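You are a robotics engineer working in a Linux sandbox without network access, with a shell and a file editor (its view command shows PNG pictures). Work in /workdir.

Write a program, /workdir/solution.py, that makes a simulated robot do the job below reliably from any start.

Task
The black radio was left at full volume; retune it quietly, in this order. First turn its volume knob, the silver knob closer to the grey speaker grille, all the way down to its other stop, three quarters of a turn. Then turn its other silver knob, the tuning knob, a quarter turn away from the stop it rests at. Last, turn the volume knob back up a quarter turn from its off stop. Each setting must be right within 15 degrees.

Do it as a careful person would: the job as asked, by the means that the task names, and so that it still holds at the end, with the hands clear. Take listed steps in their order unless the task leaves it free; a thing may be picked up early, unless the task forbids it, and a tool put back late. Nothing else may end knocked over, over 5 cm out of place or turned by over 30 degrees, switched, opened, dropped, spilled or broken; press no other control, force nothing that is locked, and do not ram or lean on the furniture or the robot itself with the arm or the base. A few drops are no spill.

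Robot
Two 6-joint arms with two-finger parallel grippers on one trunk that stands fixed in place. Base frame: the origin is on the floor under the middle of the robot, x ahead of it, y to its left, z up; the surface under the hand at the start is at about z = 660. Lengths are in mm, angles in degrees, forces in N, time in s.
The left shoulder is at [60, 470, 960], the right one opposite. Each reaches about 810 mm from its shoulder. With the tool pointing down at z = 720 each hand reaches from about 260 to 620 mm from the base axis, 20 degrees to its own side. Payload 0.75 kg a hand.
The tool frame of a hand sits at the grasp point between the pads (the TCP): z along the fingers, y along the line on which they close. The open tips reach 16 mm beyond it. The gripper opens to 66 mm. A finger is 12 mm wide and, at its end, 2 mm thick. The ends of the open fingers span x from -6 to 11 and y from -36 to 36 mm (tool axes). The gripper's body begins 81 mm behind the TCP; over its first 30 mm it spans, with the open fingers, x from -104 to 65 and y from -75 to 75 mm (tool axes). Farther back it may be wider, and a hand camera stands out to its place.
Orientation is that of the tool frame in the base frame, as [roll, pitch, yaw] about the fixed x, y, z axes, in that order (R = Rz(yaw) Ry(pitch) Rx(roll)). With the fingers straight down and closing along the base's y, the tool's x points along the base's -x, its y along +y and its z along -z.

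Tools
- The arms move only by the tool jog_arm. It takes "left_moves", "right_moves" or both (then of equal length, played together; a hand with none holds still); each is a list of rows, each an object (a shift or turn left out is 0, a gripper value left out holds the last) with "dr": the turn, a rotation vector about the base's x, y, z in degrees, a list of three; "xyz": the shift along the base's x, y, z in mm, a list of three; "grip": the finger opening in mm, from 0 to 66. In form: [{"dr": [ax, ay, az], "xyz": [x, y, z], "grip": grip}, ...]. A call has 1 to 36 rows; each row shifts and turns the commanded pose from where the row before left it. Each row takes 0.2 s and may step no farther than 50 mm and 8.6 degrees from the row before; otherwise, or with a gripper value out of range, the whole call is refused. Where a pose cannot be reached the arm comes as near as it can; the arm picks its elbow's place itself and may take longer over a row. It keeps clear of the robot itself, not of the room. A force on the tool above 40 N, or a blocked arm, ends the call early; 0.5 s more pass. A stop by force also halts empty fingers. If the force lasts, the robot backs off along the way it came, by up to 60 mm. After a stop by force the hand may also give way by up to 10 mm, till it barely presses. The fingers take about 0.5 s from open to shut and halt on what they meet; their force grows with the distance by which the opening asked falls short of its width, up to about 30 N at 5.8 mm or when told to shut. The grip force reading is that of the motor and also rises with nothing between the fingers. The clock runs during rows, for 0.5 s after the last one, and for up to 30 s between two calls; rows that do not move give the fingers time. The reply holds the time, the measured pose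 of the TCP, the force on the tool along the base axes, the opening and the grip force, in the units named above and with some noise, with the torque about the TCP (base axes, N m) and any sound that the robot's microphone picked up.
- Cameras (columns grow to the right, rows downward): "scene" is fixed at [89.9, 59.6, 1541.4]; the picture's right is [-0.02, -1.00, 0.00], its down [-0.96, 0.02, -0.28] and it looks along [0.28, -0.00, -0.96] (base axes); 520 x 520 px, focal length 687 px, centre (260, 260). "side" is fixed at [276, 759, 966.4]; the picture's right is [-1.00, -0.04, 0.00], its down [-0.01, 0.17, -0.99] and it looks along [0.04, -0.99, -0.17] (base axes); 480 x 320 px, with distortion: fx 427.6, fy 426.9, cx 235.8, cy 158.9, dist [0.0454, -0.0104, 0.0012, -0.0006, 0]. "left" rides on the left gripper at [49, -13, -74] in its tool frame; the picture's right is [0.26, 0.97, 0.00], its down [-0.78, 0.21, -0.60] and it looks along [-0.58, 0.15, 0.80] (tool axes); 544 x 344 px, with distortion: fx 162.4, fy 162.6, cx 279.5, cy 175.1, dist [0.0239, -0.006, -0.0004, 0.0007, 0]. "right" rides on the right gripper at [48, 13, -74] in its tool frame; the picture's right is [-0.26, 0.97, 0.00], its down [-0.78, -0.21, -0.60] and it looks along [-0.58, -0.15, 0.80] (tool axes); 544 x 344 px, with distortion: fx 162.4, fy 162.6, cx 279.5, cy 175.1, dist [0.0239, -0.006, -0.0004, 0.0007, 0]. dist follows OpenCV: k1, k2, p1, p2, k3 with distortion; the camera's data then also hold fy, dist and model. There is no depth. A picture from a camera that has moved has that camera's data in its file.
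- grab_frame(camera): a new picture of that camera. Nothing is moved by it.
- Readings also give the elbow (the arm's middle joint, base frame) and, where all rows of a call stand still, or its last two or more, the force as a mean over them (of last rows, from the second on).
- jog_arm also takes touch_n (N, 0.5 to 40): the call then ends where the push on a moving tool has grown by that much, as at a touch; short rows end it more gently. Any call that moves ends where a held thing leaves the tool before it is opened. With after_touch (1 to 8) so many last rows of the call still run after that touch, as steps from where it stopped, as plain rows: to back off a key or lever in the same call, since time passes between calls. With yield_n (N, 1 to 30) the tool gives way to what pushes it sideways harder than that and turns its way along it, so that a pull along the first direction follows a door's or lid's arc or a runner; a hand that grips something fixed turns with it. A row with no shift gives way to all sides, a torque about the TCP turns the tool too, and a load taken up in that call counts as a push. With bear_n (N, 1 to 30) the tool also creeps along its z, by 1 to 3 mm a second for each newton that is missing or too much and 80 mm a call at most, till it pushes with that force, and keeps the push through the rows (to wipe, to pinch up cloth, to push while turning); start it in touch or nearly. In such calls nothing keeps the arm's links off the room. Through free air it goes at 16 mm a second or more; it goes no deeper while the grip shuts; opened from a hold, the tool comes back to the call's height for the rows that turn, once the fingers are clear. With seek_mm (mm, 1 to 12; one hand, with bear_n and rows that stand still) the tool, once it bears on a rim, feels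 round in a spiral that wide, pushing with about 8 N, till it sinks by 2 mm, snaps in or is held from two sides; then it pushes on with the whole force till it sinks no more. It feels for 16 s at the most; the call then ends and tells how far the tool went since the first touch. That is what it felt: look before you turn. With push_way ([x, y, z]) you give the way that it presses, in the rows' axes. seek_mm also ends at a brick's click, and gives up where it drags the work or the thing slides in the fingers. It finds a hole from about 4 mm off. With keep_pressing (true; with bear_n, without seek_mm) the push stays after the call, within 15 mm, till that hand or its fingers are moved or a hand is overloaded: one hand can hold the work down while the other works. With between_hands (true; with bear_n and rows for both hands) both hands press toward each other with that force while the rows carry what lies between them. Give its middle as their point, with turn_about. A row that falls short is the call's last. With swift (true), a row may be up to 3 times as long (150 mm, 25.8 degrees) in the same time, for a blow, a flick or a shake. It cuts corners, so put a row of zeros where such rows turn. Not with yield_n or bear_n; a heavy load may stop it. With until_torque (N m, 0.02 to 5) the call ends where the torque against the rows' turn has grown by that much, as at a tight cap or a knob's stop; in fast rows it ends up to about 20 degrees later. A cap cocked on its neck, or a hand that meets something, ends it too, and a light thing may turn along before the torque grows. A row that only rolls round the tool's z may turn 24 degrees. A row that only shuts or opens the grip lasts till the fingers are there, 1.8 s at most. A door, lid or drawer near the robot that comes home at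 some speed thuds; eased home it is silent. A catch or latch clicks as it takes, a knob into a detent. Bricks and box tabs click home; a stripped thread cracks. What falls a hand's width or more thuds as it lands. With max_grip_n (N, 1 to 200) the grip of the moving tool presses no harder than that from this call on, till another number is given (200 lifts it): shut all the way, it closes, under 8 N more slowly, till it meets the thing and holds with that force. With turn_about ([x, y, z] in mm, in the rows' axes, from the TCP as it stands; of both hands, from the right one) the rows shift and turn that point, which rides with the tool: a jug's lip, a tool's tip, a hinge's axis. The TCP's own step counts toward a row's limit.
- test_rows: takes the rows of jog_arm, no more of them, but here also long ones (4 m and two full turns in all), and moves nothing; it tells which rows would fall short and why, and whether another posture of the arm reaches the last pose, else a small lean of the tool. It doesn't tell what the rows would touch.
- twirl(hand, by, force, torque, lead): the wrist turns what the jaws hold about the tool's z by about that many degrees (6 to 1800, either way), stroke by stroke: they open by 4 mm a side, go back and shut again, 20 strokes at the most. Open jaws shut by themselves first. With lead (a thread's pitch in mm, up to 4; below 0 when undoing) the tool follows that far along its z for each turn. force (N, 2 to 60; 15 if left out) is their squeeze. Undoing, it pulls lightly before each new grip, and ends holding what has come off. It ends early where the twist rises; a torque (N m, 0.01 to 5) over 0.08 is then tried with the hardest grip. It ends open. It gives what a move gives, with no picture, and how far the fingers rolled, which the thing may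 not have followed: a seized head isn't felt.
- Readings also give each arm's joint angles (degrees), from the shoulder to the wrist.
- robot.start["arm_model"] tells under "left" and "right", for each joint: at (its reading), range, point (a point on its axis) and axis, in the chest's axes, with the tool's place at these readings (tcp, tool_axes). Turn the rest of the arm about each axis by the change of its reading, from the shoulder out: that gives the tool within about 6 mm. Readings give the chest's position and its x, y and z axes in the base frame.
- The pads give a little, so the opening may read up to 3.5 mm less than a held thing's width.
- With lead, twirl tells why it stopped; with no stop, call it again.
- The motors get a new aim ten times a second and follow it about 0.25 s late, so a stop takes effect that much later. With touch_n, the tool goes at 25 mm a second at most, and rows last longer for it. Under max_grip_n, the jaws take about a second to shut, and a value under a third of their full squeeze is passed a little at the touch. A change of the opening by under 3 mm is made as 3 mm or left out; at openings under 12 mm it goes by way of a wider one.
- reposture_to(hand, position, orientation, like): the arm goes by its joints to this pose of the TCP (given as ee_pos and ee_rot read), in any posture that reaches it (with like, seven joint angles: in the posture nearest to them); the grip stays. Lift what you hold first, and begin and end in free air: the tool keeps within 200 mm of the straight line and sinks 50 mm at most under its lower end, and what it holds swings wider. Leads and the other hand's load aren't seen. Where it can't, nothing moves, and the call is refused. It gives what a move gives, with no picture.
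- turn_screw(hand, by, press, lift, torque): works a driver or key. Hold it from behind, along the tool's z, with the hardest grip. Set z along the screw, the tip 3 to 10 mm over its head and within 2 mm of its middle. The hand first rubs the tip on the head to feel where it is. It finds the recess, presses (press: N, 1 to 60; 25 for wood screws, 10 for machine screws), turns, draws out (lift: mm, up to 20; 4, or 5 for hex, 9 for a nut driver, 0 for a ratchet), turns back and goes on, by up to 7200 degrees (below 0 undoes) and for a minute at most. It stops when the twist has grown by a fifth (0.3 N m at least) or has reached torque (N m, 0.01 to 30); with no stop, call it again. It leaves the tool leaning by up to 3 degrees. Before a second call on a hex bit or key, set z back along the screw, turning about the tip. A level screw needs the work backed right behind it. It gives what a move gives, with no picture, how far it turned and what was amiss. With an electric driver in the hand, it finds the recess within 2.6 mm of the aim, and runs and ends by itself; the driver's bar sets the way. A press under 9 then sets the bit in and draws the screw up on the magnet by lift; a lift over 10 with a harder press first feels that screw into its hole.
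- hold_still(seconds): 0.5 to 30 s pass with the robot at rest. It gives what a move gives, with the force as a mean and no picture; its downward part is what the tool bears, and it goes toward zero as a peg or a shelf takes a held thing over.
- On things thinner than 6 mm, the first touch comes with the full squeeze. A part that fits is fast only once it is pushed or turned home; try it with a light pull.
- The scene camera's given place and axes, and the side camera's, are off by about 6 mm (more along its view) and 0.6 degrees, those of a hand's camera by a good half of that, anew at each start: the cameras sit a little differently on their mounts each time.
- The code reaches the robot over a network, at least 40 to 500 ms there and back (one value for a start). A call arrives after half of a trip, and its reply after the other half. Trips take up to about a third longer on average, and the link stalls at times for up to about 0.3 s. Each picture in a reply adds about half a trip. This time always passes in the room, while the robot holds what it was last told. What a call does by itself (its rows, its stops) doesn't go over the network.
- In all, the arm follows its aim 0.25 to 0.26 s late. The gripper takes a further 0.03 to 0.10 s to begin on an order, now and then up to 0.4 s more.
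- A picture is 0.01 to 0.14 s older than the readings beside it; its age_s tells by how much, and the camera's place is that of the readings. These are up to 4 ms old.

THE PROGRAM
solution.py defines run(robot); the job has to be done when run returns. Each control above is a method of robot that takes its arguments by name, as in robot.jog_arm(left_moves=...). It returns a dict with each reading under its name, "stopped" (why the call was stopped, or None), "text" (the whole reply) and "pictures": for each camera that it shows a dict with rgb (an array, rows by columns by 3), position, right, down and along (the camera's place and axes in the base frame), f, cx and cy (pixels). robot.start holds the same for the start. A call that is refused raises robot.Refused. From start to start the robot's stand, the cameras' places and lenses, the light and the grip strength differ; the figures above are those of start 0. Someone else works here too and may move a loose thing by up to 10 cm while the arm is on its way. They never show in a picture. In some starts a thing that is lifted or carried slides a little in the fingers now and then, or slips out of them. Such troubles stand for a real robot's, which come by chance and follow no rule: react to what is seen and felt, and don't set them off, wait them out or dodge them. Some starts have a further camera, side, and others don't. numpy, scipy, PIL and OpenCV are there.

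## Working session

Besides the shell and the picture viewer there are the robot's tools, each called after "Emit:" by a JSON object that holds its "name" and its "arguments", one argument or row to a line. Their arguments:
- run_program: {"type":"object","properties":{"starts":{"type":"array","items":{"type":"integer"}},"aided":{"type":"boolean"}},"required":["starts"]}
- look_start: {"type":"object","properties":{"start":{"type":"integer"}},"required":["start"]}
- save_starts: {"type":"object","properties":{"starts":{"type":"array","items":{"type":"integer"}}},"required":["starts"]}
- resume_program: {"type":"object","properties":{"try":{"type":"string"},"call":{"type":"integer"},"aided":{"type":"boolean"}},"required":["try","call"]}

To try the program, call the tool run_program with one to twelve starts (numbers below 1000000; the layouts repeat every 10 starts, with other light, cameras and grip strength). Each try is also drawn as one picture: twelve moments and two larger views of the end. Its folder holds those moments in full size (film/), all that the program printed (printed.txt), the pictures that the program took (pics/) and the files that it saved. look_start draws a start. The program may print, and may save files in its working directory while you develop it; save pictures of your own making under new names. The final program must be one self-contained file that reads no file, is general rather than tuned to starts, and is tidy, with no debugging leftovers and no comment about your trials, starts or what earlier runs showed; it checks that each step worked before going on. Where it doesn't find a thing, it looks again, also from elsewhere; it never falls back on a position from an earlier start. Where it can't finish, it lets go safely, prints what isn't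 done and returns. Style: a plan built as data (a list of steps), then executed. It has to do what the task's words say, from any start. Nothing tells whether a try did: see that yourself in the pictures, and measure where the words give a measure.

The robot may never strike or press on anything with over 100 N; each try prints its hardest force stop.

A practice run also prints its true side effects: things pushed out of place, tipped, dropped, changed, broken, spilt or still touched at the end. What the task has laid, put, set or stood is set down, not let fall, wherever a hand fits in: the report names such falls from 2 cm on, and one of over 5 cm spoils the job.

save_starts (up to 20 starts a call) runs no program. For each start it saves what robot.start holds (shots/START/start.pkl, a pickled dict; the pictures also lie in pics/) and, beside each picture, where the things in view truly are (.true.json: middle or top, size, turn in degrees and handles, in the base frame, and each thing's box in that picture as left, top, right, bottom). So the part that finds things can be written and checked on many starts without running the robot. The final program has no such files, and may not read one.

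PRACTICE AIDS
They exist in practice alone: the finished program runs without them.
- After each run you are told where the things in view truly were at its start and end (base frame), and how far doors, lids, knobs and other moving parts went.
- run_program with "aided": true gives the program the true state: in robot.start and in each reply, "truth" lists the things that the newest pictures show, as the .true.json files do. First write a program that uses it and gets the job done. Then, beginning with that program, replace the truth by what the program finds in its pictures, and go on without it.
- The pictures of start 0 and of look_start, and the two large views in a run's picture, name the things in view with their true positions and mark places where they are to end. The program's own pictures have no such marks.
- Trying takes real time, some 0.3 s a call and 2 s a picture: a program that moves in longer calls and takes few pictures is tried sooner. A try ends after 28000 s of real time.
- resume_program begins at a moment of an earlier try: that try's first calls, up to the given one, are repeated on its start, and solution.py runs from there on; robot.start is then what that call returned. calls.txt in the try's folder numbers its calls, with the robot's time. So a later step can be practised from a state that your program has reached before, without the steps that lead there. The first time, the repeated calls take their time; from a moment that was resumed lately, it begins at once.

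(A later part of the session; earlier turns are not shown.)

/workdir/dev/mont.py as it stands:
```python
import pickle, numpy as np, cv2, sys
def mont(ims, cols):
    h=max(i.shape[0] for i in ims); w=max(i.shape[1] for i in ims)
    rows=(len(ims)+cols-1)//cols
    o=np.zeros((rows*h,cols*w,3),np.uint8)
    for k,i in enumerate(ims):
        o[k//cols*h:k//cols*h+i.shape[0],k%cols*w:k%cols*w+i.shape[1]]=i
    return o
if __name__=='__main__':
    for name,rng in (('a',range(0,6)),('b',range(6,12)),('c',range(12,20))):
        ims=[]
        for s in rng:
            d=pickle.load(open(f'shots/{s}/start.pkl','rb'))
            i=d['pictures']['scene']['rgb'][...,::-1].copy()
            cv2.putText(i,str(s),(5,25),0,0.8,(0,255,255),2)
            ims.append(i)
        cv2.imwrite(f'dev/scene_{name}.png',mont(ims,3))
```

View /workdir/dev/z.png

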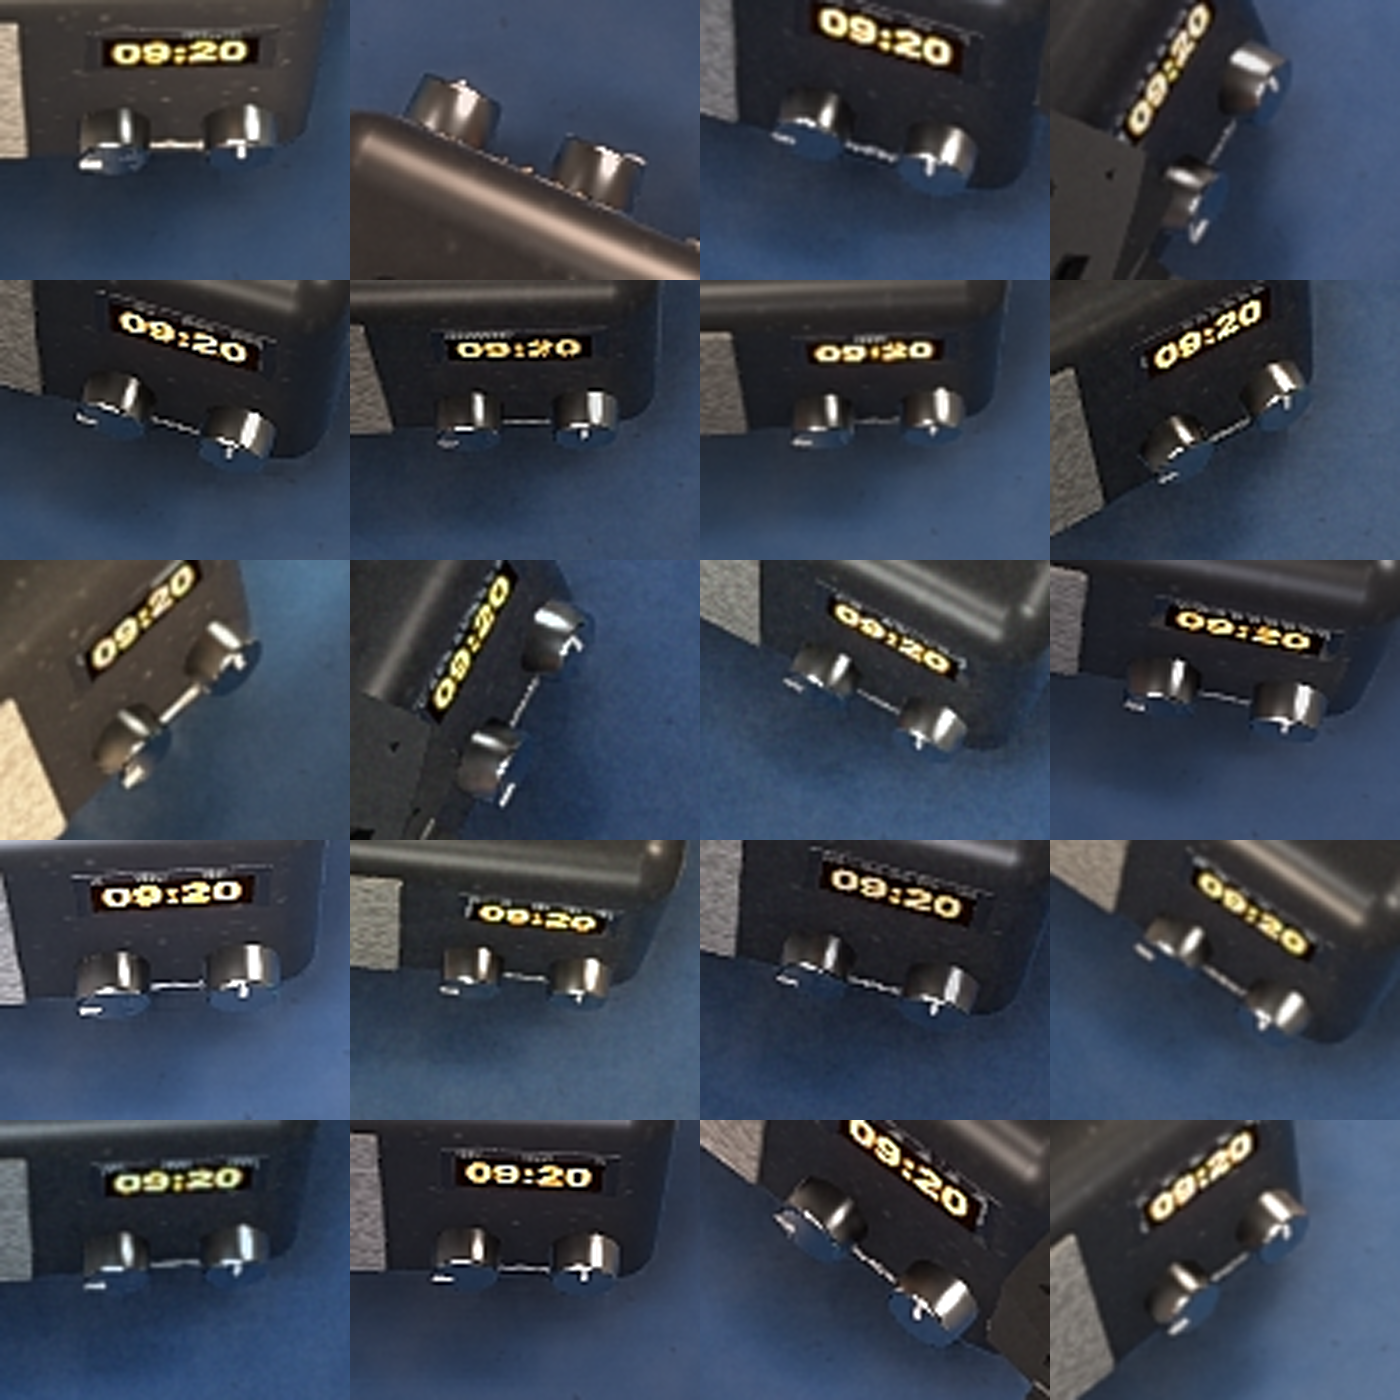

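View /workdir/dev/side.png

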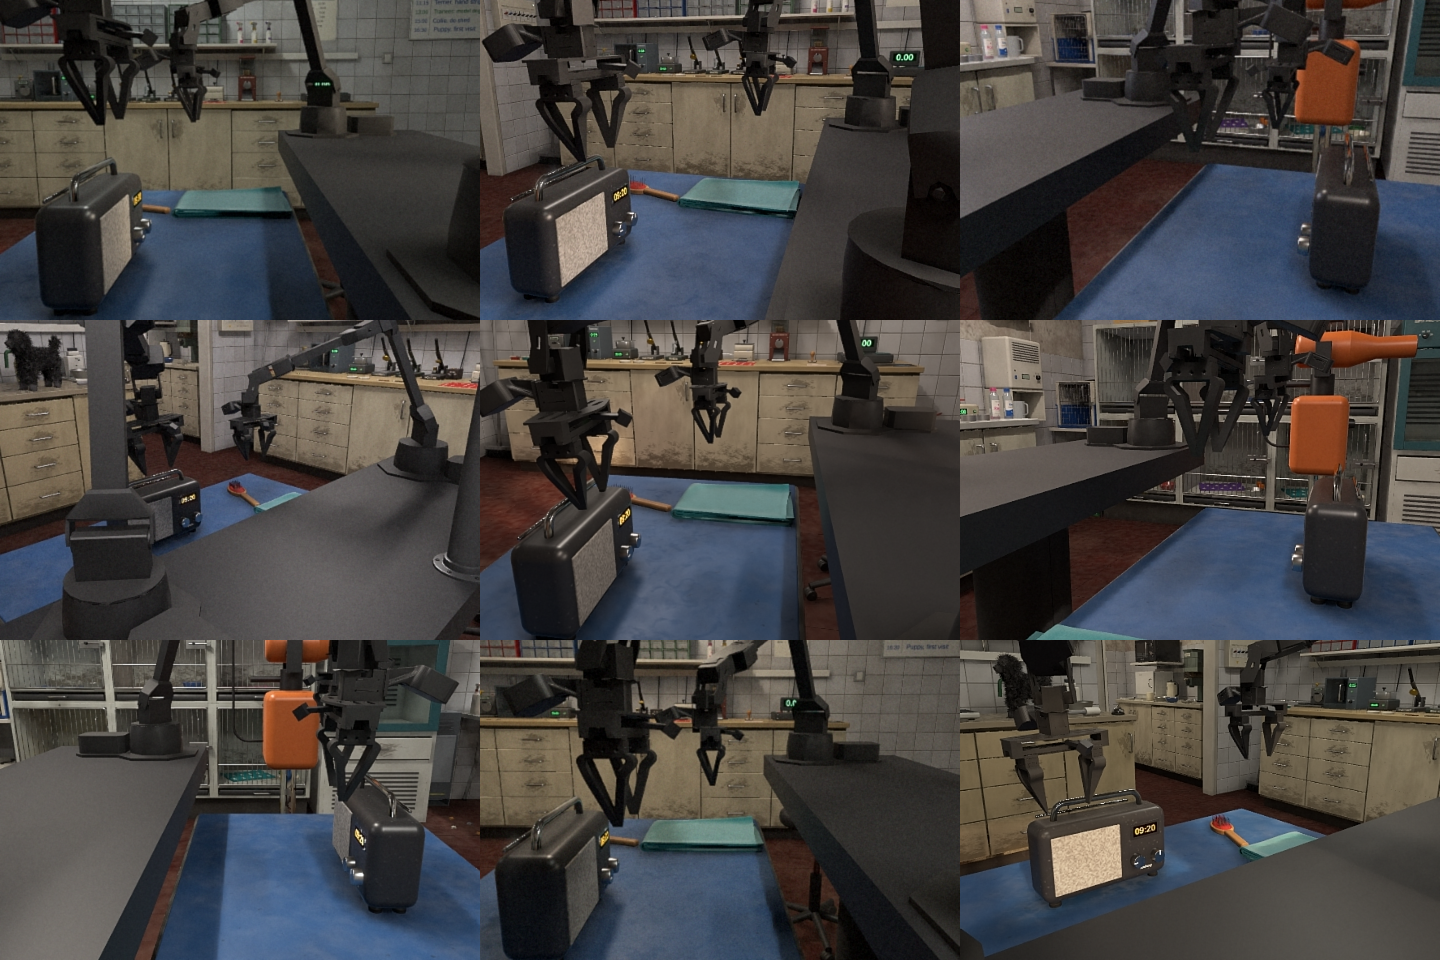

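```bash
cd /workdir/dev; cat > kin.py <<'E'
import pickle, numpy as np
from scipy.spatial.transform import Rotation as Rot
from scipy.optimize import least_squares
d=pickle.load(open('/workdir/shots/0/start.pkl','rb'))
def fk(q,side='left',pts=False):
    m=d['arm_model'][side]
    R=np.eye(3);t=np.zeros(3);P=[]
    for i in range(7):
        a=np.array(m['axis'][i]);p=np.array(m['point'][i])
        P.append(R@p+t+[0,0,960])
        if not a.any(): continue
        Ri=Rot.from_rotvec(a/np.linalg.norm(a)*np.radians(q[i]-m['at'][i])).as_matrix()
        t=R@(p-Ri@p)+t;R=R@Ri
    pos=R@np.array(m['tcp'])+t+[0,0,960]; Rt=R@np.array(m['tool_axes']).T
    return (pos,Rt,P) if pts else (pos,Rt)
def ik(p,R,q0,side='left'):
    m=d['arm_model'][side]; idx=[0,1,3,4,5,6]
    def full(x):
        q=np.zeros(7);q[idx]=x;return q
    def f(x):
        a,B=fk(full(x),side);return np.r_[a-p,200*Rot.from_matrix(B@R.T).as_rotvec()]
    rg=np.array(m['range'])[idx]
    r=least_squares(f,np.array(q0)[idx],bounds=(rg[:,0],rg[:,1]))
    return full(r.x),np.linalg.norm(r.fun)
def toolR(theta,phi,yaw=0):
    R0=np.diag([-1.,1,-1])
    return (Rot.from_euler('z',yaw,degrees=True)*Rot.from_euler('x',phi,degrees=True)*Rot.from_euler('y',-theta,degrees=True)).as_matrix()@R0
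if __name__=='__main__':
    np.set_printoptions(precision=0,suppress=True,linewidth=200)
    for side in('left','right'):
      for knob in ([453,48,716],[503,1,716],[503,98,716],[553,-60,716]):
        for th in (55,):
            q=d['arm_model'][side]['at']
            for phi in (0,-60,-45,-30,-15,0,15,30,45):
                q,e=ik(np.array(knob,float),toolR(th,phi),q,side)
                P=fk(q,side,True)[2]
                print(side,knob,th,phi,q,round(e,1),'elbow',P[3],'wrist',P[5])
E
python3 kin.py
```

```text
left [453, 48, 716] 55 0 [ 61.  59.   0.  81. -85.  46. 129.] 0.0 elbow [ 198.  216. 1061.] wrist [289.  48. 831.]
left [453, 48, 716] 55 -60 [ 57.  56.   0.  83. -97.  31. 175.] 95.7 elbow [ 213.  232. 1078.] wrist [319.  66. 852.]
left [453, 48, 716] 55 -45 [  58.   56.    0.   87. -105.   35.  175.] 56.4 elbow [ 209.  230. 1077.] wrist [304.  75. 838.]
left [453, 48, 716] 55 -30 [  59.   56.    0.   91. -112.   38.  175.] 15.7 elbow [ 208.  229. 1076.] wrist [293.  89. 825.]
left [453, 48, 716] 55 -15 [  60.   57.    0.   88. -102.   40.  156.] 0.0 elbow [ 203.  225. 1074.] wrist [290.  78. 827.]
left [453, 48, 716] 55 0 [ 61.  59.   0.  81. -85.  46. 129.] 0.0 elbow [ 198.  216. 1061.] wrist [289.  48. 831.]
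left [453, 48, 716] 55 15 [ 63.  64.   0.  72. -74.  56. 107.] 0.0 elbow [ 194.  207. 1040.] wrist [289.  18. 827.]
left [453, 48, 716] 55 30 [ 64.  70.   0.  60. -70.  67.  89.] 0.0 elbow [ 190.  198. 1009.] wrist [289.  -9. 815.]
left [453, 48, 716] 55 45 [ 65.  70.   0.  60. -70.  72.  77.] 19.2 elbow [ 187.  196. 1007.] wrist [284. -12. 813.]
left [503, 1, 716] 55 0 [ 59.  70.   0.  56. -73.  47. 109.] 0.5 elbow [ 215.  210. 1007.] wrist [339.   2. 831.]
left [503, 1, 716] 55 -60 [ 55.  67.   0.  64. -99.  29. 175.] 69.1 elbow [ 231.  224. 1022.] wrist [360.  38. 825.]
left [503, 1, 716] 55 -45 [  56.   65.    0.   70. -108.   31.  175.] 31.4 elbow [ 228.  225. 1032.] wrist [347.  51. 818.]
left [503, 1, 716] 55 -30 [  56.   64.    0.   74. -109.   33.  168.] 0.0 elbow [ 226.  225. 1037.] wrist [340.  58. 815.]
left [503, 1, 716] 55 -15 [ 58.  66.   0.  66. -87.  38. 135.] 0.0 elbow [ 220.  218. 1028.] wrist [340.  31. 827.]
left [503, 1, 716] 55 0 [ 59.  70.   0.  56. -73.  47. 109.] 0.5 elbow [ 215.  210. 1007.] wrist [339.   2. 831.]
left [503, 1, 716] 55 15 [ 60.  70.   0.  54. -69.  54.  94.] 18.4 elbow [ 211.  208. 1007.] wrist [334.  -7. 838.]
left [503, 1, 716] 55 30 [ 61.  70.   0.  54. -69.  60.  81.] 37.6 elbow [ 206.  206. 1007.] wrist [327. -13. 840.]
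left [503, 1, 716] 55 45 [ 62.  70.   0.  54. -71.  65.  71.] 56.9 elbow [ 202.  203. 1007.] wrist [319. -15. 837.]
left [503, 98, 716] 55 0 [ 53.  58.   0.  86. -94.  41. 133.] 0.0 elbow [ 231.  242. 1071.] wrist [339.  98. 831.]
left [503, 98, 716] 55 -60 [  48.   54.    0.   85. -102.   23.  175.] 100.9 elbow [ 247.  263. 1086.] wrist [379. 117. 860.]
left [503, 98, 716] 55 -45 [  49.   55.    0.   88. -111.   29.  175.] 63.4 elbow [ 242.  258. 1084.] wrist [360. 121. 845.]
left [503, 98, 716] 55 -30 [  50.   55.    0.   92. -119.   34.  175.] 24.1 elbow [ 241.  256. 1082.] wrist [346. 131. 831.]
left [503, 98, 716] 55 -15 [  51.   56.    0.   92. -114.   36.  162.] 0.0 elbow [ 238.  252. 1080.] wrist [340. 128. 827.]
left [503, 98, 716] 55 0 [ 53.  58.   0.  86. -94.  41. 133.] 0.0 elbow [ 231.  242. 1071.] wrist [339.  98. 831.]
left [503, 98, 716] 55 15 [ 55.  61.   0.  78. -82.  50. 110.] 0.0 elbow [ 227.  231. 1052.] wrist [339.  68. 827.]
left [503, 98, 716] 55 30 [ 57.  66.   0.  68. -76.  60.  92.] 0.0 elbow [ 223.  220. 1026.] wrist [339.  41. 815.]
left [503, 98, 716] 55 45 [ 58.  70.   0.  62. -75.  69.  78.] 8.1 elbow [ 220.  213. 1007.] wrist [337.  25. 804.]
left [553, -60, 716] 55 0 [ 56.  70.   0.  50. -68.  39. 100.] 54.9 elbow [ 228.  218. 1007.] wrist [372.   2. 857.]
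left [553, -60, 716] 55 -60 [  53.   70.    0.   55. -101.   21.  175.] 50.0 elbow [ 243.  230. 1007.] wrist [393.  33. 837.]
left [553, -60, 716] 55 -45 [  53.   70.    0.   58. -110.   24.  175.] 27.7 elbow [ 242.  229. 1007.] wrist [384.  39. 823.]
left [553, -60, 716] 55 -30 [ 54.  70.   0.  55. -90.  26. 144.] 30.8 elbow [ 238.  225. 1007.] wrist [382.  26. 835.]
left [553, -60, 716] 55 -15 [ 55.  70.   0.  52. -75.  32. 118.] 40.7 elbow [ 233.  222. 1007.] wrist [378.  13. 848.]
left [553, -60, 716] 55 0 [ 56.  70.   0.  50. -68.  39. 100.] 54.9 elbow [ 228.  218. 1007.] wrist [372.   2. 857.]
left [553, -60, 716] 55 15 [ 57.  70.   0.  49. -67.  45.  87.] 71.6 elbow [ 223.  215. 1007.] wrist [364.  -6. 862.]
left [553, -60, 716] 55 30 [ 58.  70.   0.  49. -68.  51.  76.] 89.2 elbow [ 218.  212. 1007.] wrist [356. -12. 862.]
left [553, -60, 716] 55 45 [ 59.  70.   0.  49. -71.  56.  65.] 106.9 elbow [ 214.  210. 1007.] wrist [346. -16. 860.]
right [453, 48, 716] 55 0 [ 66.  70.   0.  54. -69.  51. 109.] 13.7 elbow [ 185. -195. 1007.] wrist [287.  32. 839.]
right [453, 48, 716] 55 -60 [ 69.  70.   0.  54. -71.  71.  60.] 89.9 elbow [ 170. -188. 1007.] wrist [260.  44. 840.]
right [453, 48, 716] 55 -45 [ 68.  70.   0.  52. -67.  67.  71.] 71.2 elbow [ 174. -190. 1007.] wrist [269.  45. 846.]
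right [453, 48, 716] 55 -30 [ 67.  70.   0.  52. -66.  62.  82.] 51.7 elbow [ 177. -191. 1007.] wrist [276.  43. 848.]
right [453, 48, 716] 55 -15 [ 66.  70.   0.  52. -66.  57.  94.] 32.1 elbow [ 181. -193. 1007.] wrist [283.  39. 846.]
right [453, 48, 716] 55 0 [ 66.  70.   0.  54. -69.  51. 109.] 13.7 elbow [ 185. -195. 1007.] wrist [287.  32. 839.]
right [453, 48, 716] 55 15 [ 65.  69.   0.  58. -78.  44. 129.] 0.0 elbow [ 188. -197. 1010.] wrist [289.  18. 827.]
right [453, 48, 716] 55 30 [ 64.  67.   0.  67. -97.  38. 160.] 0.0 elbow [ 193. -202. 1024.] wrist [289.  -9. 815.]
right [453, 48, 716] 55 45 [  63.   67.    0.   67. -103.   36.  175.] 21.5 elbow [ 196. -203. 1020.] wrist [293. -11. 810.]
right [503, 1, 716] 55 0 [ 59.  70.   0.  56. -72.  47. 109.] 1.5 elbow [ 215. -210. 1007.] wrist [339.  -1. 832.]
right [503, 1, 716] 55 -60 [ 63.  70.   0.  56. -74.  69.  60.] 76.4 elbow [ 198. -201. 1007.] wrist [310.  16. 832.]
right [503, 1, 716] 55 -45 [ 62.  70.   0.  54. -71.  64.  71.] 58.0 elbow [ 202. -203. 1007.] wrist [318.  16. 838.]
right [503, 1, 716] 55 -30 [ 61.  70.   0.  54. -69.  59.  81.] 38.7 elbow [ 206. -205. 1007.] wrist [327.  13. 841.]
right [503, 1, 716] 55 -15 [ 60.  70.   0.  54. -69.  54.  94.] 19.5 elbow [ 210. -208. 1007.] wrist [334.   8. 839.]
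right [503, 1, 716] 55 0 [ 59.  70.   0.  56. -72.  47. 109.] 1.5 elbow [ 215. -210. 1007.] wrist [339.  -1. 832.]
right [503, 1, 716] 55 15 [ 58.  66.   0.  66. -86.  38. 135.] 0.0 elbow [ 220. -218. 1027.] wrist [339. -29. 827.]
right [503, 1, 716] 55 30 [  56.   64.    0.   73. -109.   33.  168.] 0.0 elbow [ 226. -225. 1036.] wrist [339. -56. 815.]
right [503, 1, 716] 55 45 [  56.   65.    0.   70. -108.   31.  175.] 30.7 elbow [ 228. -224. 1031.] wrist [347. -50. 818.]
right [503, 98, 716] 55 0 [ 62.  70.   0.  49. -67.  42. 102.] 59.9 elbow [ 202. -203. 1007.] wrist [325.  27. 859.]
right [503, 98, 716] 55 -60 [ 66.  70.   0.  50. -72.  63.  56.] 130.9 elbow [ 185. -195. 1007.] wrist [292.  42. 857.]
right [503, 98, 716] 55 -45 [ 65.  70.   0.  49. -68.  59.  66.] 113.7 elbow [ 189. -197. 1007.] wrist [301.  42. 863.]
right [503, 98, 716] 55 -30 [ 64.  70.   0.  48. -66.  54.  77.] 95.5 elbow [ 193. -199. 1007.] wrist [310.  39. 865.]
right [503, 98, 716] 55 -15 [ 63.  70.   0.  48. -65.  48.  89.] 77.2 elbow [ 198. -201. 1007.] wrist [318.  34. 864.]
right [503, 98, 716] 55 0 [ 62.  70.   0.  49. -67.  42. 102.] 59.9 elbow [ 202. -203. 1007.] wrist [325.  27. 859.]
right [503, 98, 716] 55 15 [ 61.  70.   0.  51. -73.  36. 120.] 45.0 elbow [ 207. -206. 1007.] wrist [331.  18. 850.]
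right [503, 98, 716] 55 30 [ 60.  70.   0.  55. -86.  30. 144.] 34.3 elbow [ 211. -208. 1007.] wrist [334.   6. 837.]
right [503, 98, 716] 55 45 [  59.   70.    0.   58. -107.   28.  175.] 29.7 elbow [ 215. -211. 1007.] wrist [336.  -8. 821.]
right [553, -60, 716] 55 0 [ 51.  66.   0.  64. -81.  40. 114.] 0.0 elbow [ 247. -237. 1026.] wrist [389. -60. 831.]
right [553, -60, 716] 55 -60 [ 56.  70.   0.  58. -78.  66.  61.] 60.5 elbow [ 229. -220. 1007.] wrist [362. -23. 822.]
right [553, -60, 716] 55 -45 [ 55.  70.   0.  56. -75.  62.  71.] 42.1 elbow [ 233. -222. 1007.] wrist [371. -24. 828.]
right [553, -60, 716] 55 -30 [ 54.  70.   0.  56. -73.  56.  82.] 23.2 elbow [ 237. -225. 1007.] wrist [380. -28. 831.]
right [553, -60, 716] 55 -15 [ 53.  70.   0.  56. -73.  50.  94.] 4.4 elbow [ 242. -229. 1007.] wrist [388. -35. 830.]
right [553, -60, 716] 55 0 [ 51.  66.   0.  64. -81.  40. 114.] 0.0 elbow [ 247. -237. 1026.] wrist [389. -60. 831.]
right [553, -60, 716] 55 15 [ 49.  63.   0.  73. -99.  32. 142.] 0.0 elbow [ 253. -247. 1042.] wrist [389. -90. 827.]
right [553, -60, 716] 55 30 [  47.   62.    0.   78. -122.   29.  175.] 3.7 elbow [ 259. -255. 1047.] wrist [ 390. -114.  817.]
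right [553, -60, 716] 55 45 [  47.   63.    0.   73. -113.   26.  175.] 41.6 elbow [ 260. -254. 1043.] wrist [ 402. -102.  827.]
```

```bash
cd /workdir; cat > solution.py <<'E'
import numpy as np, pickle
from scipy.spatial.transform import Rotation as Rot

def toolR(theta,phi,yaw=0):
    return (Rot.from_euler('z',yaw,degrees=True)*Rot.from_euler('x',phi,degrees=True)*Rot.from_euler('y',-theta,degrees=True)).as_matrix()@np.diag([-1.,1,-1])
def pose(r,h):
    return np.array(r[h+'_ee_pos']),Rot.from_euler('xyz',r[h+'_ee_rot'],degrees=True).as_matrix()
def run(robot):
    np.set_printoptions(precision=1,suppress=True,linewidth=200)
    log=[]
    cmd={h:pose(robot.start,h) for h in('left','right')}
    def go(h,p,R,grip=None,step=30,ang=6):
        p0,R0=cmd[h]; p=np.array(p,float)
        rv=Rot.from_matrix(R@R0.T).as_rotvec(degrees=True)
        n=int(max(1,np.ceil(np.linalg.norm(p-p0)/step),np.ceil(np.linalg.norm(rv)/ang)))
        rows=[{'xyz':list((p-p0)/n),'dr':list(rv/n)} for _ in range(n)]
        if grip is not None: rows[0]['grip']=grip
        r=robot.jog_arm(**{h+'_moves':rows})
        cmd[h]=(p,R)
        a,B=pose(r,h)
        print(h,'t',r['t'],'cmd',p,'err',a-p,'rot',Rot.from_matrix(B@R.T).as_rotvec(degrees=True),'F',r[h+'_ft_force'],r['stopped'],list(r['pictures']),r[h+'_gripper_width'])
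        log.append(r)
        return r
    T={t['name']:t for t in robot.start['truth']} if isinstance(robot.start['truth'],list) else None
    if T is None: print(robot.start['truth'])
    k=np.array(T['radio volume knob']['centre'])
    D=toolR(0,0)
    go('right',[cmd['right'][0][0],cmd['right'][0][1],960],D)
    r=go('right',[330,-380,960],D)
    print(r['text'])
    go('left',[cmd['left'][0][0],cmd['left'][0][1],960],D)
    go('left',[330,200,940],D)
    go('left',[330,120,800],toolR(55,0))
    go('left',k+[-120,0,20],toolR(55,0))
    go('left',k+[-70,0,10],toolR(55,0),grip=38)
    go('left',k+[-40,0,10],toolR(55,0))
    go('left',k+[-40,0,10],toolR(55,-30))
    for c in('left','side','scene'):
        log.append(robot.grab_frame(camera=c))
    go('left',k+[-40,0,10],toolR(55,15))
    go('left',k+[-100,0,10],toolR(55,0))
    pickle.dump(log,open('log.pkl','wb'))
E
```

```text
(no output)
```

Emit:
{"name": "run_program", "arguments": {
  "starts": [0],
  "aided": true
}}

```text
start 0: the program ran to its end; ended at 22 s after 14 calls; force stops 0; side effects: none; picture: runs/002_start0/film.png
truly, at the start (base frame, mm): radio volume knob middle [461.0, 48.0, 716.0], turned to 270.0 degrees (shut 0.0, open 270.0); radio tuning knob middle [461.0, 1.0, 716.0], turned to 0.0 degrees (shut 0.0, open 270.0); radio middle [512.0, 100.0, 756.0], turned -90.0 degrees; dog towel middle [312.0, -322.0, 671.0], its own corners [[172.0, -221.0, 663.0], [170.0, -229.0, 669.0], [166.0, -235.0, 675.0], [185.0, -220.0, 680.0]], 26% lying open; lift table top middle [450.0, 0.0, 638.0], slid to -0.0 (shut 0.0, open 300.0); pin brush middle [566.0, -295.0, 678.0], turned -20.0 degrees
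truly, at the end (base frame, mm): radio volume knob middle [461.0, 48.0, 716.0], turned to 270.0 degrees (shut 0.0, open 270.0); radio tuning knob middle [461.0, 1.0, 716.0], turned to 0.0 degrees (shut 0.0, open 270.0); radio middle [512.0, 100.0, 756.0], turned -90.0 degrees; lift table top middle [450.0, 0.0, 638.0], slid to -0.0 (shut 0.0, open 300.0); dog towel middle [312.0, -322.0, 671.0], its own corners [[172.0, -221.0, 663.0], [170.0, -229.0, 669.0], [166.0, -235.0, 675.0], [185.0, -220.0, 680.0]], 26% lying open; pin brush middle [566.0, -295.0, 678.0], turned -20.0 degrees
truly, parts that move: radio volume knob turns from 0 (shut) to 270 (open) degrees: 270 at the start, 270 to 270 on the way, 270 at the end; radio tuning knob turns from 0 (shut) to 270 (open) degrees: 0 at the start, 0 to 0 on the way, 0 at the end; lift table top slides from 0 (shut) to 300 (open) mm: -0 at the start, -0 to -0 on the way, -0 at the end
right t 1.2 cmd [ 388.8 -152.7  960. ] err [ -0.6   0.  -14.5] rot [-1.1  1.3  0.1] F [0.3, 1.7, -7.6] None [] 66.0
right t 3.7 cmd [ 330. -380.  960.] err [1.5 2.8 1.9] rot [ 0.2  0.7 -0. ] F [12.2, 4.9, 1.7] None [] 66.0
t: 3.7
left_ee_pos: [441.7, 247.4, 943.8]
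left_ee_rot: [179.6, -0.5, 179.9]
left_ft_force: [-5.2, 3.3, -3.0]
left_torque: [-0.23, -0.32, -0.01]
left_gripper_width: 66.0
left_grasp_force: 0.1
left_joint angles: [30.3, 19.2, 0.0, 86.3, -0.1, 75.2, 30.1]
left_elbow: [193.9, 392.0, 1224.0]
right_ee_pos: [331.5, -377.2, 961.9]
right_ee_rot: [179.8, -0.7, -180.0]
right_ft_force: [12.2, 4.9, 1.7]
right_torque: [-0.2, 0.35, 0.03]
right_gripper_width: 66.0
right_grasp_force: 0.0
right_joint angles: [18.6, -9.8, 0.0, 120.1, 0.5, 70.3, 18.4]
right_elbow: [66.9, -468.1, 1266.1]
right joints allow a turn about the tool's z of: [150.0, -190.0]
chest position: [0.1, 0.1, 960.0]
chest axes: [[1.0, 0.0, 0.0], [0.0, 1.0, 0.0], [0.0, 0.0, 1.0]]
left t 4.8 cmd [441.5 247.4 960. ] err [ -1.4   0.9 -11.8] rot [ 0.8  1.3 -0.1] F [-3.2, 1.3, -9.2] None [] 66.0
left t 6.8 cmd [330. 200. 940.] err [ 2.6  1.7 -4.7] rot [ 1.   0.8 -0.1] F [13.6, -12.9, 0.7] None [] 66.0
left t 9.7 cmd [330. 120. 800.] err [-0.4  5.1  5.5] rot [ 0.3 -0.2 -0.2] F [-3.8, 11.4, 6.2] None [] 66.0
left t 11.3 cmd [341.  48. 736.] err [-4.  35.2 31.1] rot [ 0.3 -0.6 -0.4] F [-2.8, 14.0, 8.3] None [] 66.0
left t 12.7 cmd [391.  48. 726.] err [-6.8 34.5 31.2] rot [ 0.5 -0.7  0.1] F [-6.4, 11.5, 8.7] None [] 37.9
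left t 13.8 cmd [421.  48. 726.] err [-7.1 34.8 31.2] rot [ 0.5 -0.6 -0.1] F [-6.7, 11.6, 9.1] None [] 37.9
left t 15.8 cmd [421.  48. 726.] err [-6.9 35.1 14.9] rot [9.6 0.2 0. ] F [4.9, -12.2, -13.2] None [] 37.9
left t 20.3 cmd [421.  48. 726.] err [-4.1 33.1 31.4] rot [ 8.  -0.1 -0.8] F [-6.3, 15.9, 8.4] None [] 37.9
left t 21.8 cmd [361.  48. 726.] err [-3.7 37.5 15.9] rot [10.1 -0.1  0. ] F [3.7, -14.0, -13.2] None [] 37.9
```

```bash
cd /workdir; ls -R runs/002_start0; cat runs/002_start0/calls.txt | cut -c1-200; python3 -c "
import pickle
L=pickle.load(open('runs/002_start0/log.pkl','rb'))
for r in L[4:]:
    print(r.get('left_joint angles'),r.get('left_ee_pos'),r.get('left_ee_rot'),r.get('left_elbow'))
print(L[5]['text'])
print(L[-2]['text'])
print(L[9].keys(), L[9]['text'])
"
```

```text
runs/002_start0:
calls.txt
film
film.png
log.pkl
pics
printed.txt
solution.py

runs/002_start0/film:
00_0s.png
01_0s.png
02_7s.png
03_7s.png
04_7s.png
05_13s.png
06_13s.png
07_18s.png
08_18s.png
09_18s.png
10_22s.png
11_22s.png

runs/002_start0/pics:
000_left.json
000_left.png
000_right.json
000_right.png
000_scene.json
000_scene.png
000_side.json
000_side.png
012_left.json
012_left.png
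013_side.json
013_side.png
014_scene.json
014_scene.png
1 1.2 s jog_arm
2 3.7 s jog_arm
3 4.8 s jog_arm
4 6.8 s jog_arm
5 9.7 s jog_arm
6 11.3 s jog_arm
7 12.7 s jog_arm
8 13.8 s jog_arm
9 15.8 s jog_arm
10 16.3 s grab_frame
11 16.9 s grab_frame
12 17.5 s grab_frame
13 20.3 s jog_arm
14 21.8 s jog_arm
[73.0, 32.8, 0.0, 117.6, -84.6, 52.1, 142.7] [329.6, 125.1, 805.5] [179.4, 55.2, 179.3] [122.2, 267.1, 1180.0]
[73.8, 43.2, 0.0, 106.1, -83.6, 52.8, 141.6] [337.0, 83.2, 767.1] [179.5, 55.6, 179.2] [129.2, 231.0, 1138.0]
[67.7, 46.6, 0.0, 101.0, -86.9, 50.1, 139.0] [384.2, 82.5, 757.2] [179.2, 55.7, 179.4] [157.9, 230.9, 1122.9]
[64.0, 47.8, 0.0, 97.8, -88.1, 48.1, 136.1] [413.9, 82.8, 757.2] [179.1, 55.6, 179.2] [175.0, 234.0, 1116.9]
[61.2, 47.8, 0.0, 105.7, -113.3, 42.5, 175.3] [414.1, 83.1, 740.9] [-147.2, 50.0, -153.6] [185.9, 240.0, 1117.0]
None None None None
None None None None
None None None None
[65.9, 53.7, 0.0, 85.6, -74.1, 60.7, 104.9] [416.9, 81.1, 757.4] [143.4, 49.0, 150.0] [172.9, 217.0, 1089.8]
[71.7, 49.6, 0.0, 98.4, -78.7, 55.6, 128.6] [357.3, 85.5, 741.9] [162.7, 53.8, 165.9] [143.9, 216.0, 1109.0]
t: 11.3
left_ee_pos: [337.0, 83.2, 767.1]
left_ee_rot: [179.5, 55.6, 179.2]
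left_ft_force: [-2.8, 14.0, 8.3]
left_torque: [-0.18, 0.32, -0.37]
left_gripper_width: 66.0
left_grasp_force: 0.1
left_joint angles: [73.8, 43.2, 0.0, 106.1, -83.6, 52.8, 141.6]
left_elbow: [129.2, 231.0, 1138.0]
left hand out of reach, approached as far as the arm can: row 3 (row 3: the arm would meet the robot's body; short by 17.0 mm and 0.0 degrees)
right_ee_pos: [330.2, -378.6, 962.3]
right_ee_rot: [179.7, -0.6, 179.9]
right_ft_force: [9.0, 3.5, -1.9]
right_torque: [-0.09, 0.09, 0.02]
right_gripper_width: 66.0
right_grasp_force: 0.1
right_joint angles: [18.4, -10.2, 0.0, 120.4, 0.5, 70.3, 18.3]
right_elbow: [65.2, -467.8, 1266.0]
left joints allow a turn about the tool's z of: [0.0, -30.0]
chest position: [0.1, 0.1, 960.0]
chest axes: [[1.0, 0.0, 0.0], [0.0, 1.0, 0.0], [0.0, 0.0, 1.0]]
t: 20.3
left_ee_pos: [416.9, 81.1, 757.4]
left_ee_rot: [143.4, 49.0, 150.0]
left_ft_force: [-6.3, 15.9, 8.4]
left_torque: [-0.25, 0.16, -0.33]
left_gripper_width: 37.9
left_grasp_force: 0.0
left_joint angles: [65.9, 53.7, 0.0, 85.6, -74.1, 60.7, 104.9]
left_elbow: [172.9, 217.0, 1089.8]
right_ee_pos: [329.8, -378.8, 962.6]
right_ee_rot: [179.7, -0.5, 179.8]
right_ft_force: [6.2, 2.2, -0.6]
right_torque: [-0.08, 0.08, 0.01]
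right_gripper_width: 66.0
right_grasp_force: 0.1
right_joint angles: [18.3, -10.3, 0.0, 120.5, 0.5, 70.2, 18.3]
right_elbow: [64.1, -469.2, 1265.9]
left joints allow a turn about the tool's z of: [280.0, -70.0]
chest position: [0.1, 0.1, 960.0]
chest axes: [[1.0, 0.0, 0.0], [0.0, 1.0, 0.0], [0.0, 0.0, 1.0]]
dict_keys(['stopped', 'text', 'taken', 'truth', 'pictures']) taken
```

View /workdir/runs/002_start0/film.png

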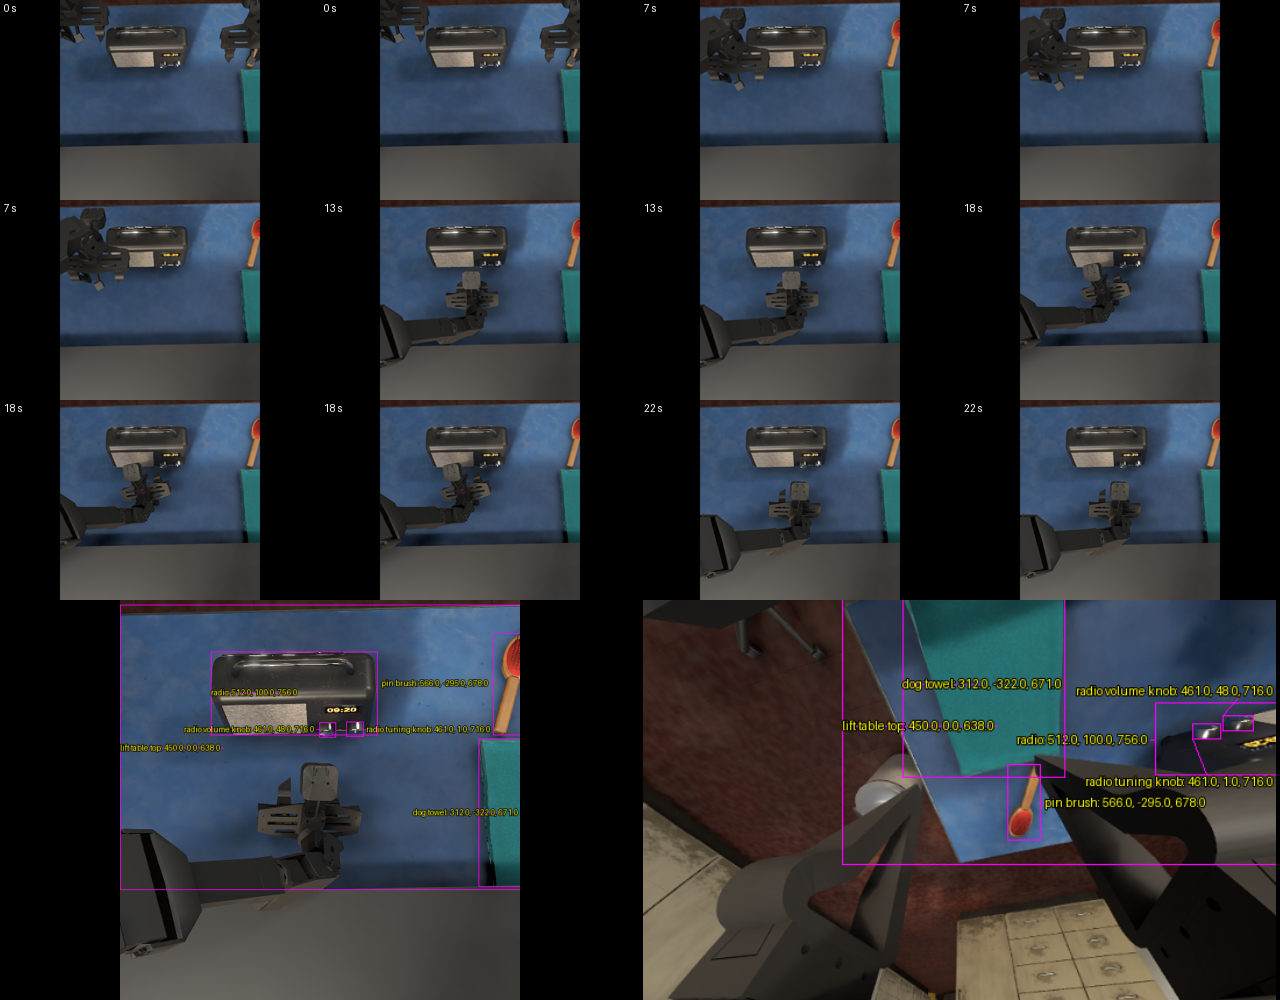

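```bash
cd /workdir; python3 -c "
import cv2
a=cv2.imread('runs/002_start0/pics/012_left.png');b=cv2.imread('runs/002_start0/pics/013_side.png')
import sys; sys.path.insert(0,'dev')
from mont import mont
cv2.imwrite('dev/v.png',mont([cv2.resize(a,None,fx=2,fy=2,interpolation=cv2.INTER_CUBIC),cv2.resize(b,None,fx=2,fy=2,interpolation=cv2.INTER_CUBIC)],1))
"; cat runs/002_start0/pics/012_left.json
```

```text
{"position": [325.3, 71.9, 747.8], "right": [-0.1499, 0.8333, -0.532], "down": [-0.0419, 0.5322, 0.8456], "along": [0.9878, 0.149, -0.0449], "f": 162.4, "cx": 279.5, "cy": 175.1, "fy": 162.6, "dist": [0.0239, -0.006, -0.0004, 0.0007, 0], "model": "radial", "age_s": 0.126}
```

View /workdir/dev/v.png

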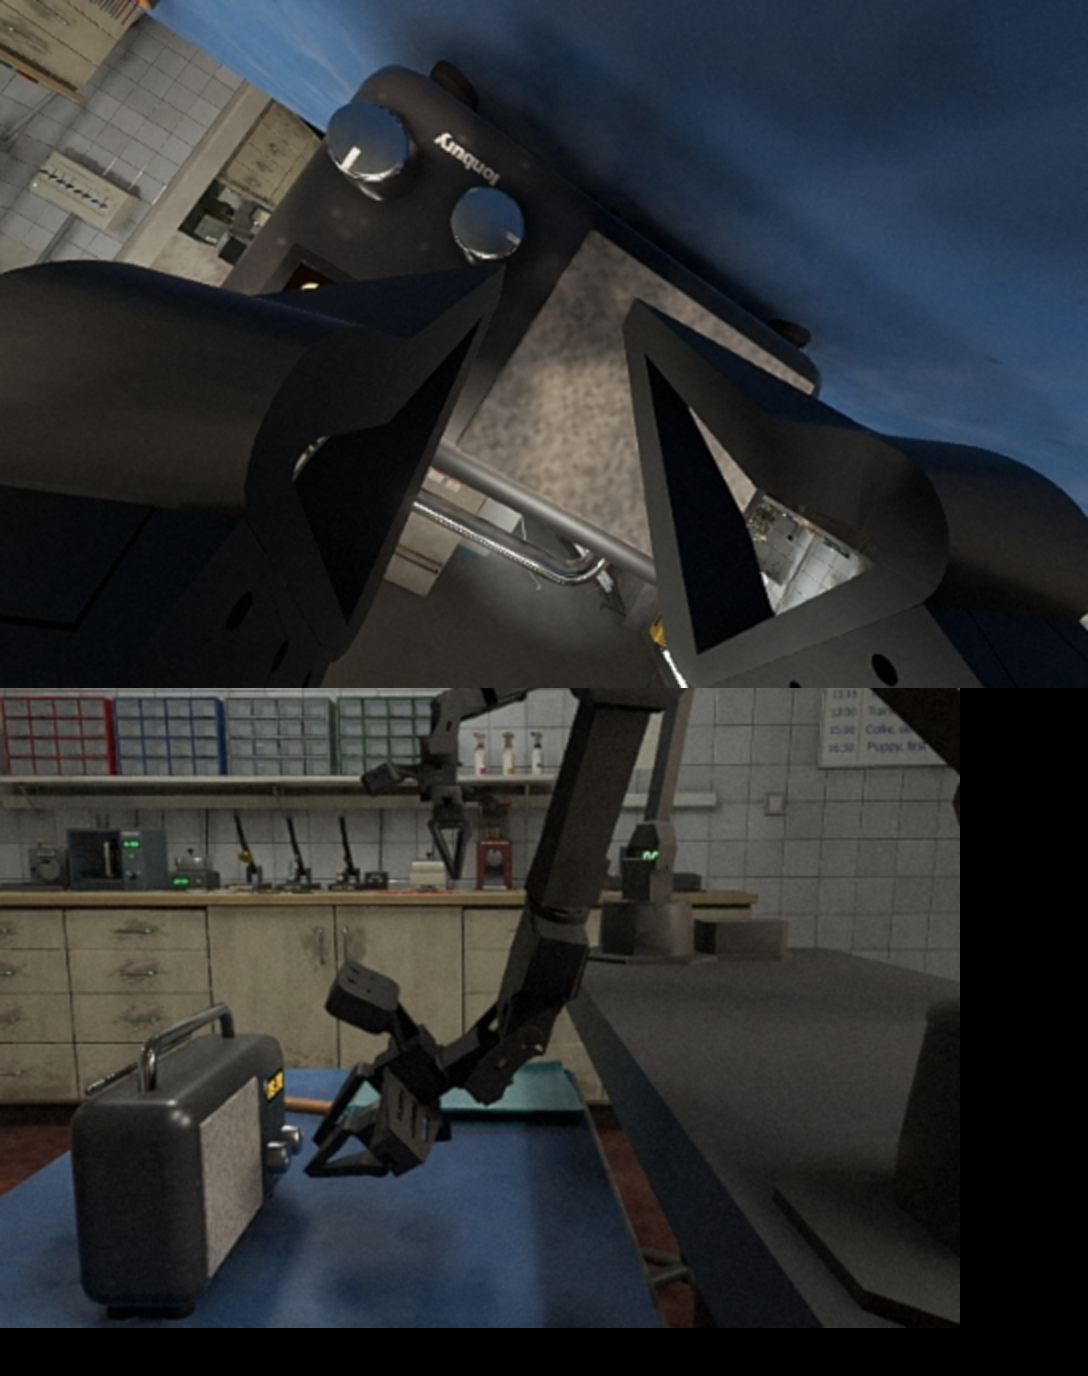

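```bash
cd /workdir; cat > dev/lib0.py <<'E'
import numpy as np, pickle
from scipy.spatial.transform import Rotation as Rot
np.set_printoptions(precision=1,suppress=True,linewidth=200)
def toolR(alpha,phi,rho=0):
    return (Rot.from_euler('x',phi,degrees=True)*Rot.from_euler('y',alpha-90,degrees=True)).as_matrix()@np.diag([-1.,1,-1])@Rot.from_euler('z',rho,degrees=True).as_matrix()
def pose(r,h):
    return np.array(r[h+'_ee_pos']),Rot.from_euler('xyz',r[h+'_ee_rot'],degrees=True).as_matrix()
class X:
    def __init__(s,robot):
        s.robot=robot; s.log=[]; s.cmd={h:pose(robot.start,h) for h in('left','right')}; s.r=robot.start
        s.log.append(('start',None,robot.start))
    def go(s,h,p,R,grip=None,step=30,ang=6,quiet=False,still=0,**kw):
        p0,R0=s.cmd[h]; p=np.array(p,float)
        rv=Rot.from_matrix(R@R0.T).as_rotvec(degrees=True)
        n=int(max(1,np.ceil(np.linalg.norm(p-p0)/step),np.ceil(np.linalg.norm(rv)/ang)))
        rows=[{'xyz':list((p-p0)/n),'dr':list(rv/n)} for _ in range(n)]+[{} for _ in range(still)]
        if grip is not None: rows[0]['grip']=grip
        r=s.robot.jog_arm(**{h+'_moves':rows},**kw)
        s.cmd[h]=(p,R)
        a,B=pose(r,h)
        if not quiet: print(h,'t',r['t'],'cmd',p,'err',a-p,'rot',Rot.from_matrix(B@R.T).as_rotvec(degrees=True),'F',r[h+'_ft_force'],r['stopped'],r[h+'_gripper_width'],r[h+'_grasp_force'],r[h+'_joint angles'])
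        for l in r['text'].split('\n'):
            if 'reach' in l or 'sound' in l: print('   !!',l)
        s.log.append(('move',(h,p,R),r)); s.r=r
        return r
    def settle(s,h,p,R,n=4,grip=None):
        for i in range(n):
            a,B=pose(s.r,h); c,C=s.cmd[h]
            s.go(h,c+(p-a),R@B.T@C,grip=grip,quiet=True)
        a,B=pose(s.r,h); print('settled',p,a-p,Rot.from_matrix(B@R.T).as_rotvec(degrees=True),s.r[h+'_joint angles'])
    def pic(s,*cams):
        for c in cams:
            g=s.robot.grab_frame(camera=c); s.log.append(('pic',c,dict(g,read=s.r)))
    def save(s): pickle.dump(s.log,open('log.pkl','wb'))
E
cat dev/lib0.py > solution.py; cat >> solution.py <<'E'
def run(robot):
    x=X(robot)
    T={t['name']:t for t in robot.start['truth']}
    k=np.array(T['radio volume knob']['centre'])-[8,0,0]
    D=toolR(90,0)
    x.go('right',[*x.cmd['right'][0][:2],960],D)
    x.go('right',[330,-380,960],D)
    x.go('left',[*x.cmd['left'][0][:2],960],D)
    x.go('left',[290,200,940],D)
    x.pic('left')
    x.go('left',[290,200,940],D,grip=38,still=3)
    x.pic('left')
    x.go('left',[290,200,940],D,grip=20,still=3)
    x.pic('left')
    x.go('left',[330,130,860],toolR(60,0),grip=66)
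    x.pic('left')
    x.go('left',[370,100,800],toolR(45,0))
    x.pic('left')
    R=toolR(35,-10)
    p=k+[-50,10,25]
    x.go('left',p,R,grip=38); x.settle('left',p,R); x.pic('left','side')
    # small moves to see the joints' dead band
    c,C=x.cmd['left']
    for ax in range(3):
        e=np.eye(3)[ax]
        for v in (3,6,9,12,15,18,15,12,9,6,3,0,-3,-6,-3,0):
            x.go('left',c+e*v,C)
    for p in (k+[-50,0,0],k+[-30,0,3]):
        x.settle('left',p,R); x.pic('left')
    c,C=x.cmd['left']
    for rho in (-25,0,25,0):
        x.go('left',c,C@Rot.from_euler('z',rho,degrees=True).as_matrix()); x.pic('left')
    x.pic('side','scene')
    p=k+[-30,-47,3]
    x.settle('left',p,R); x.pic('left')
    x.settle('left',k+[-55,0,40],R,n=1)
    x.save()
E
```

```text
(no output)
```

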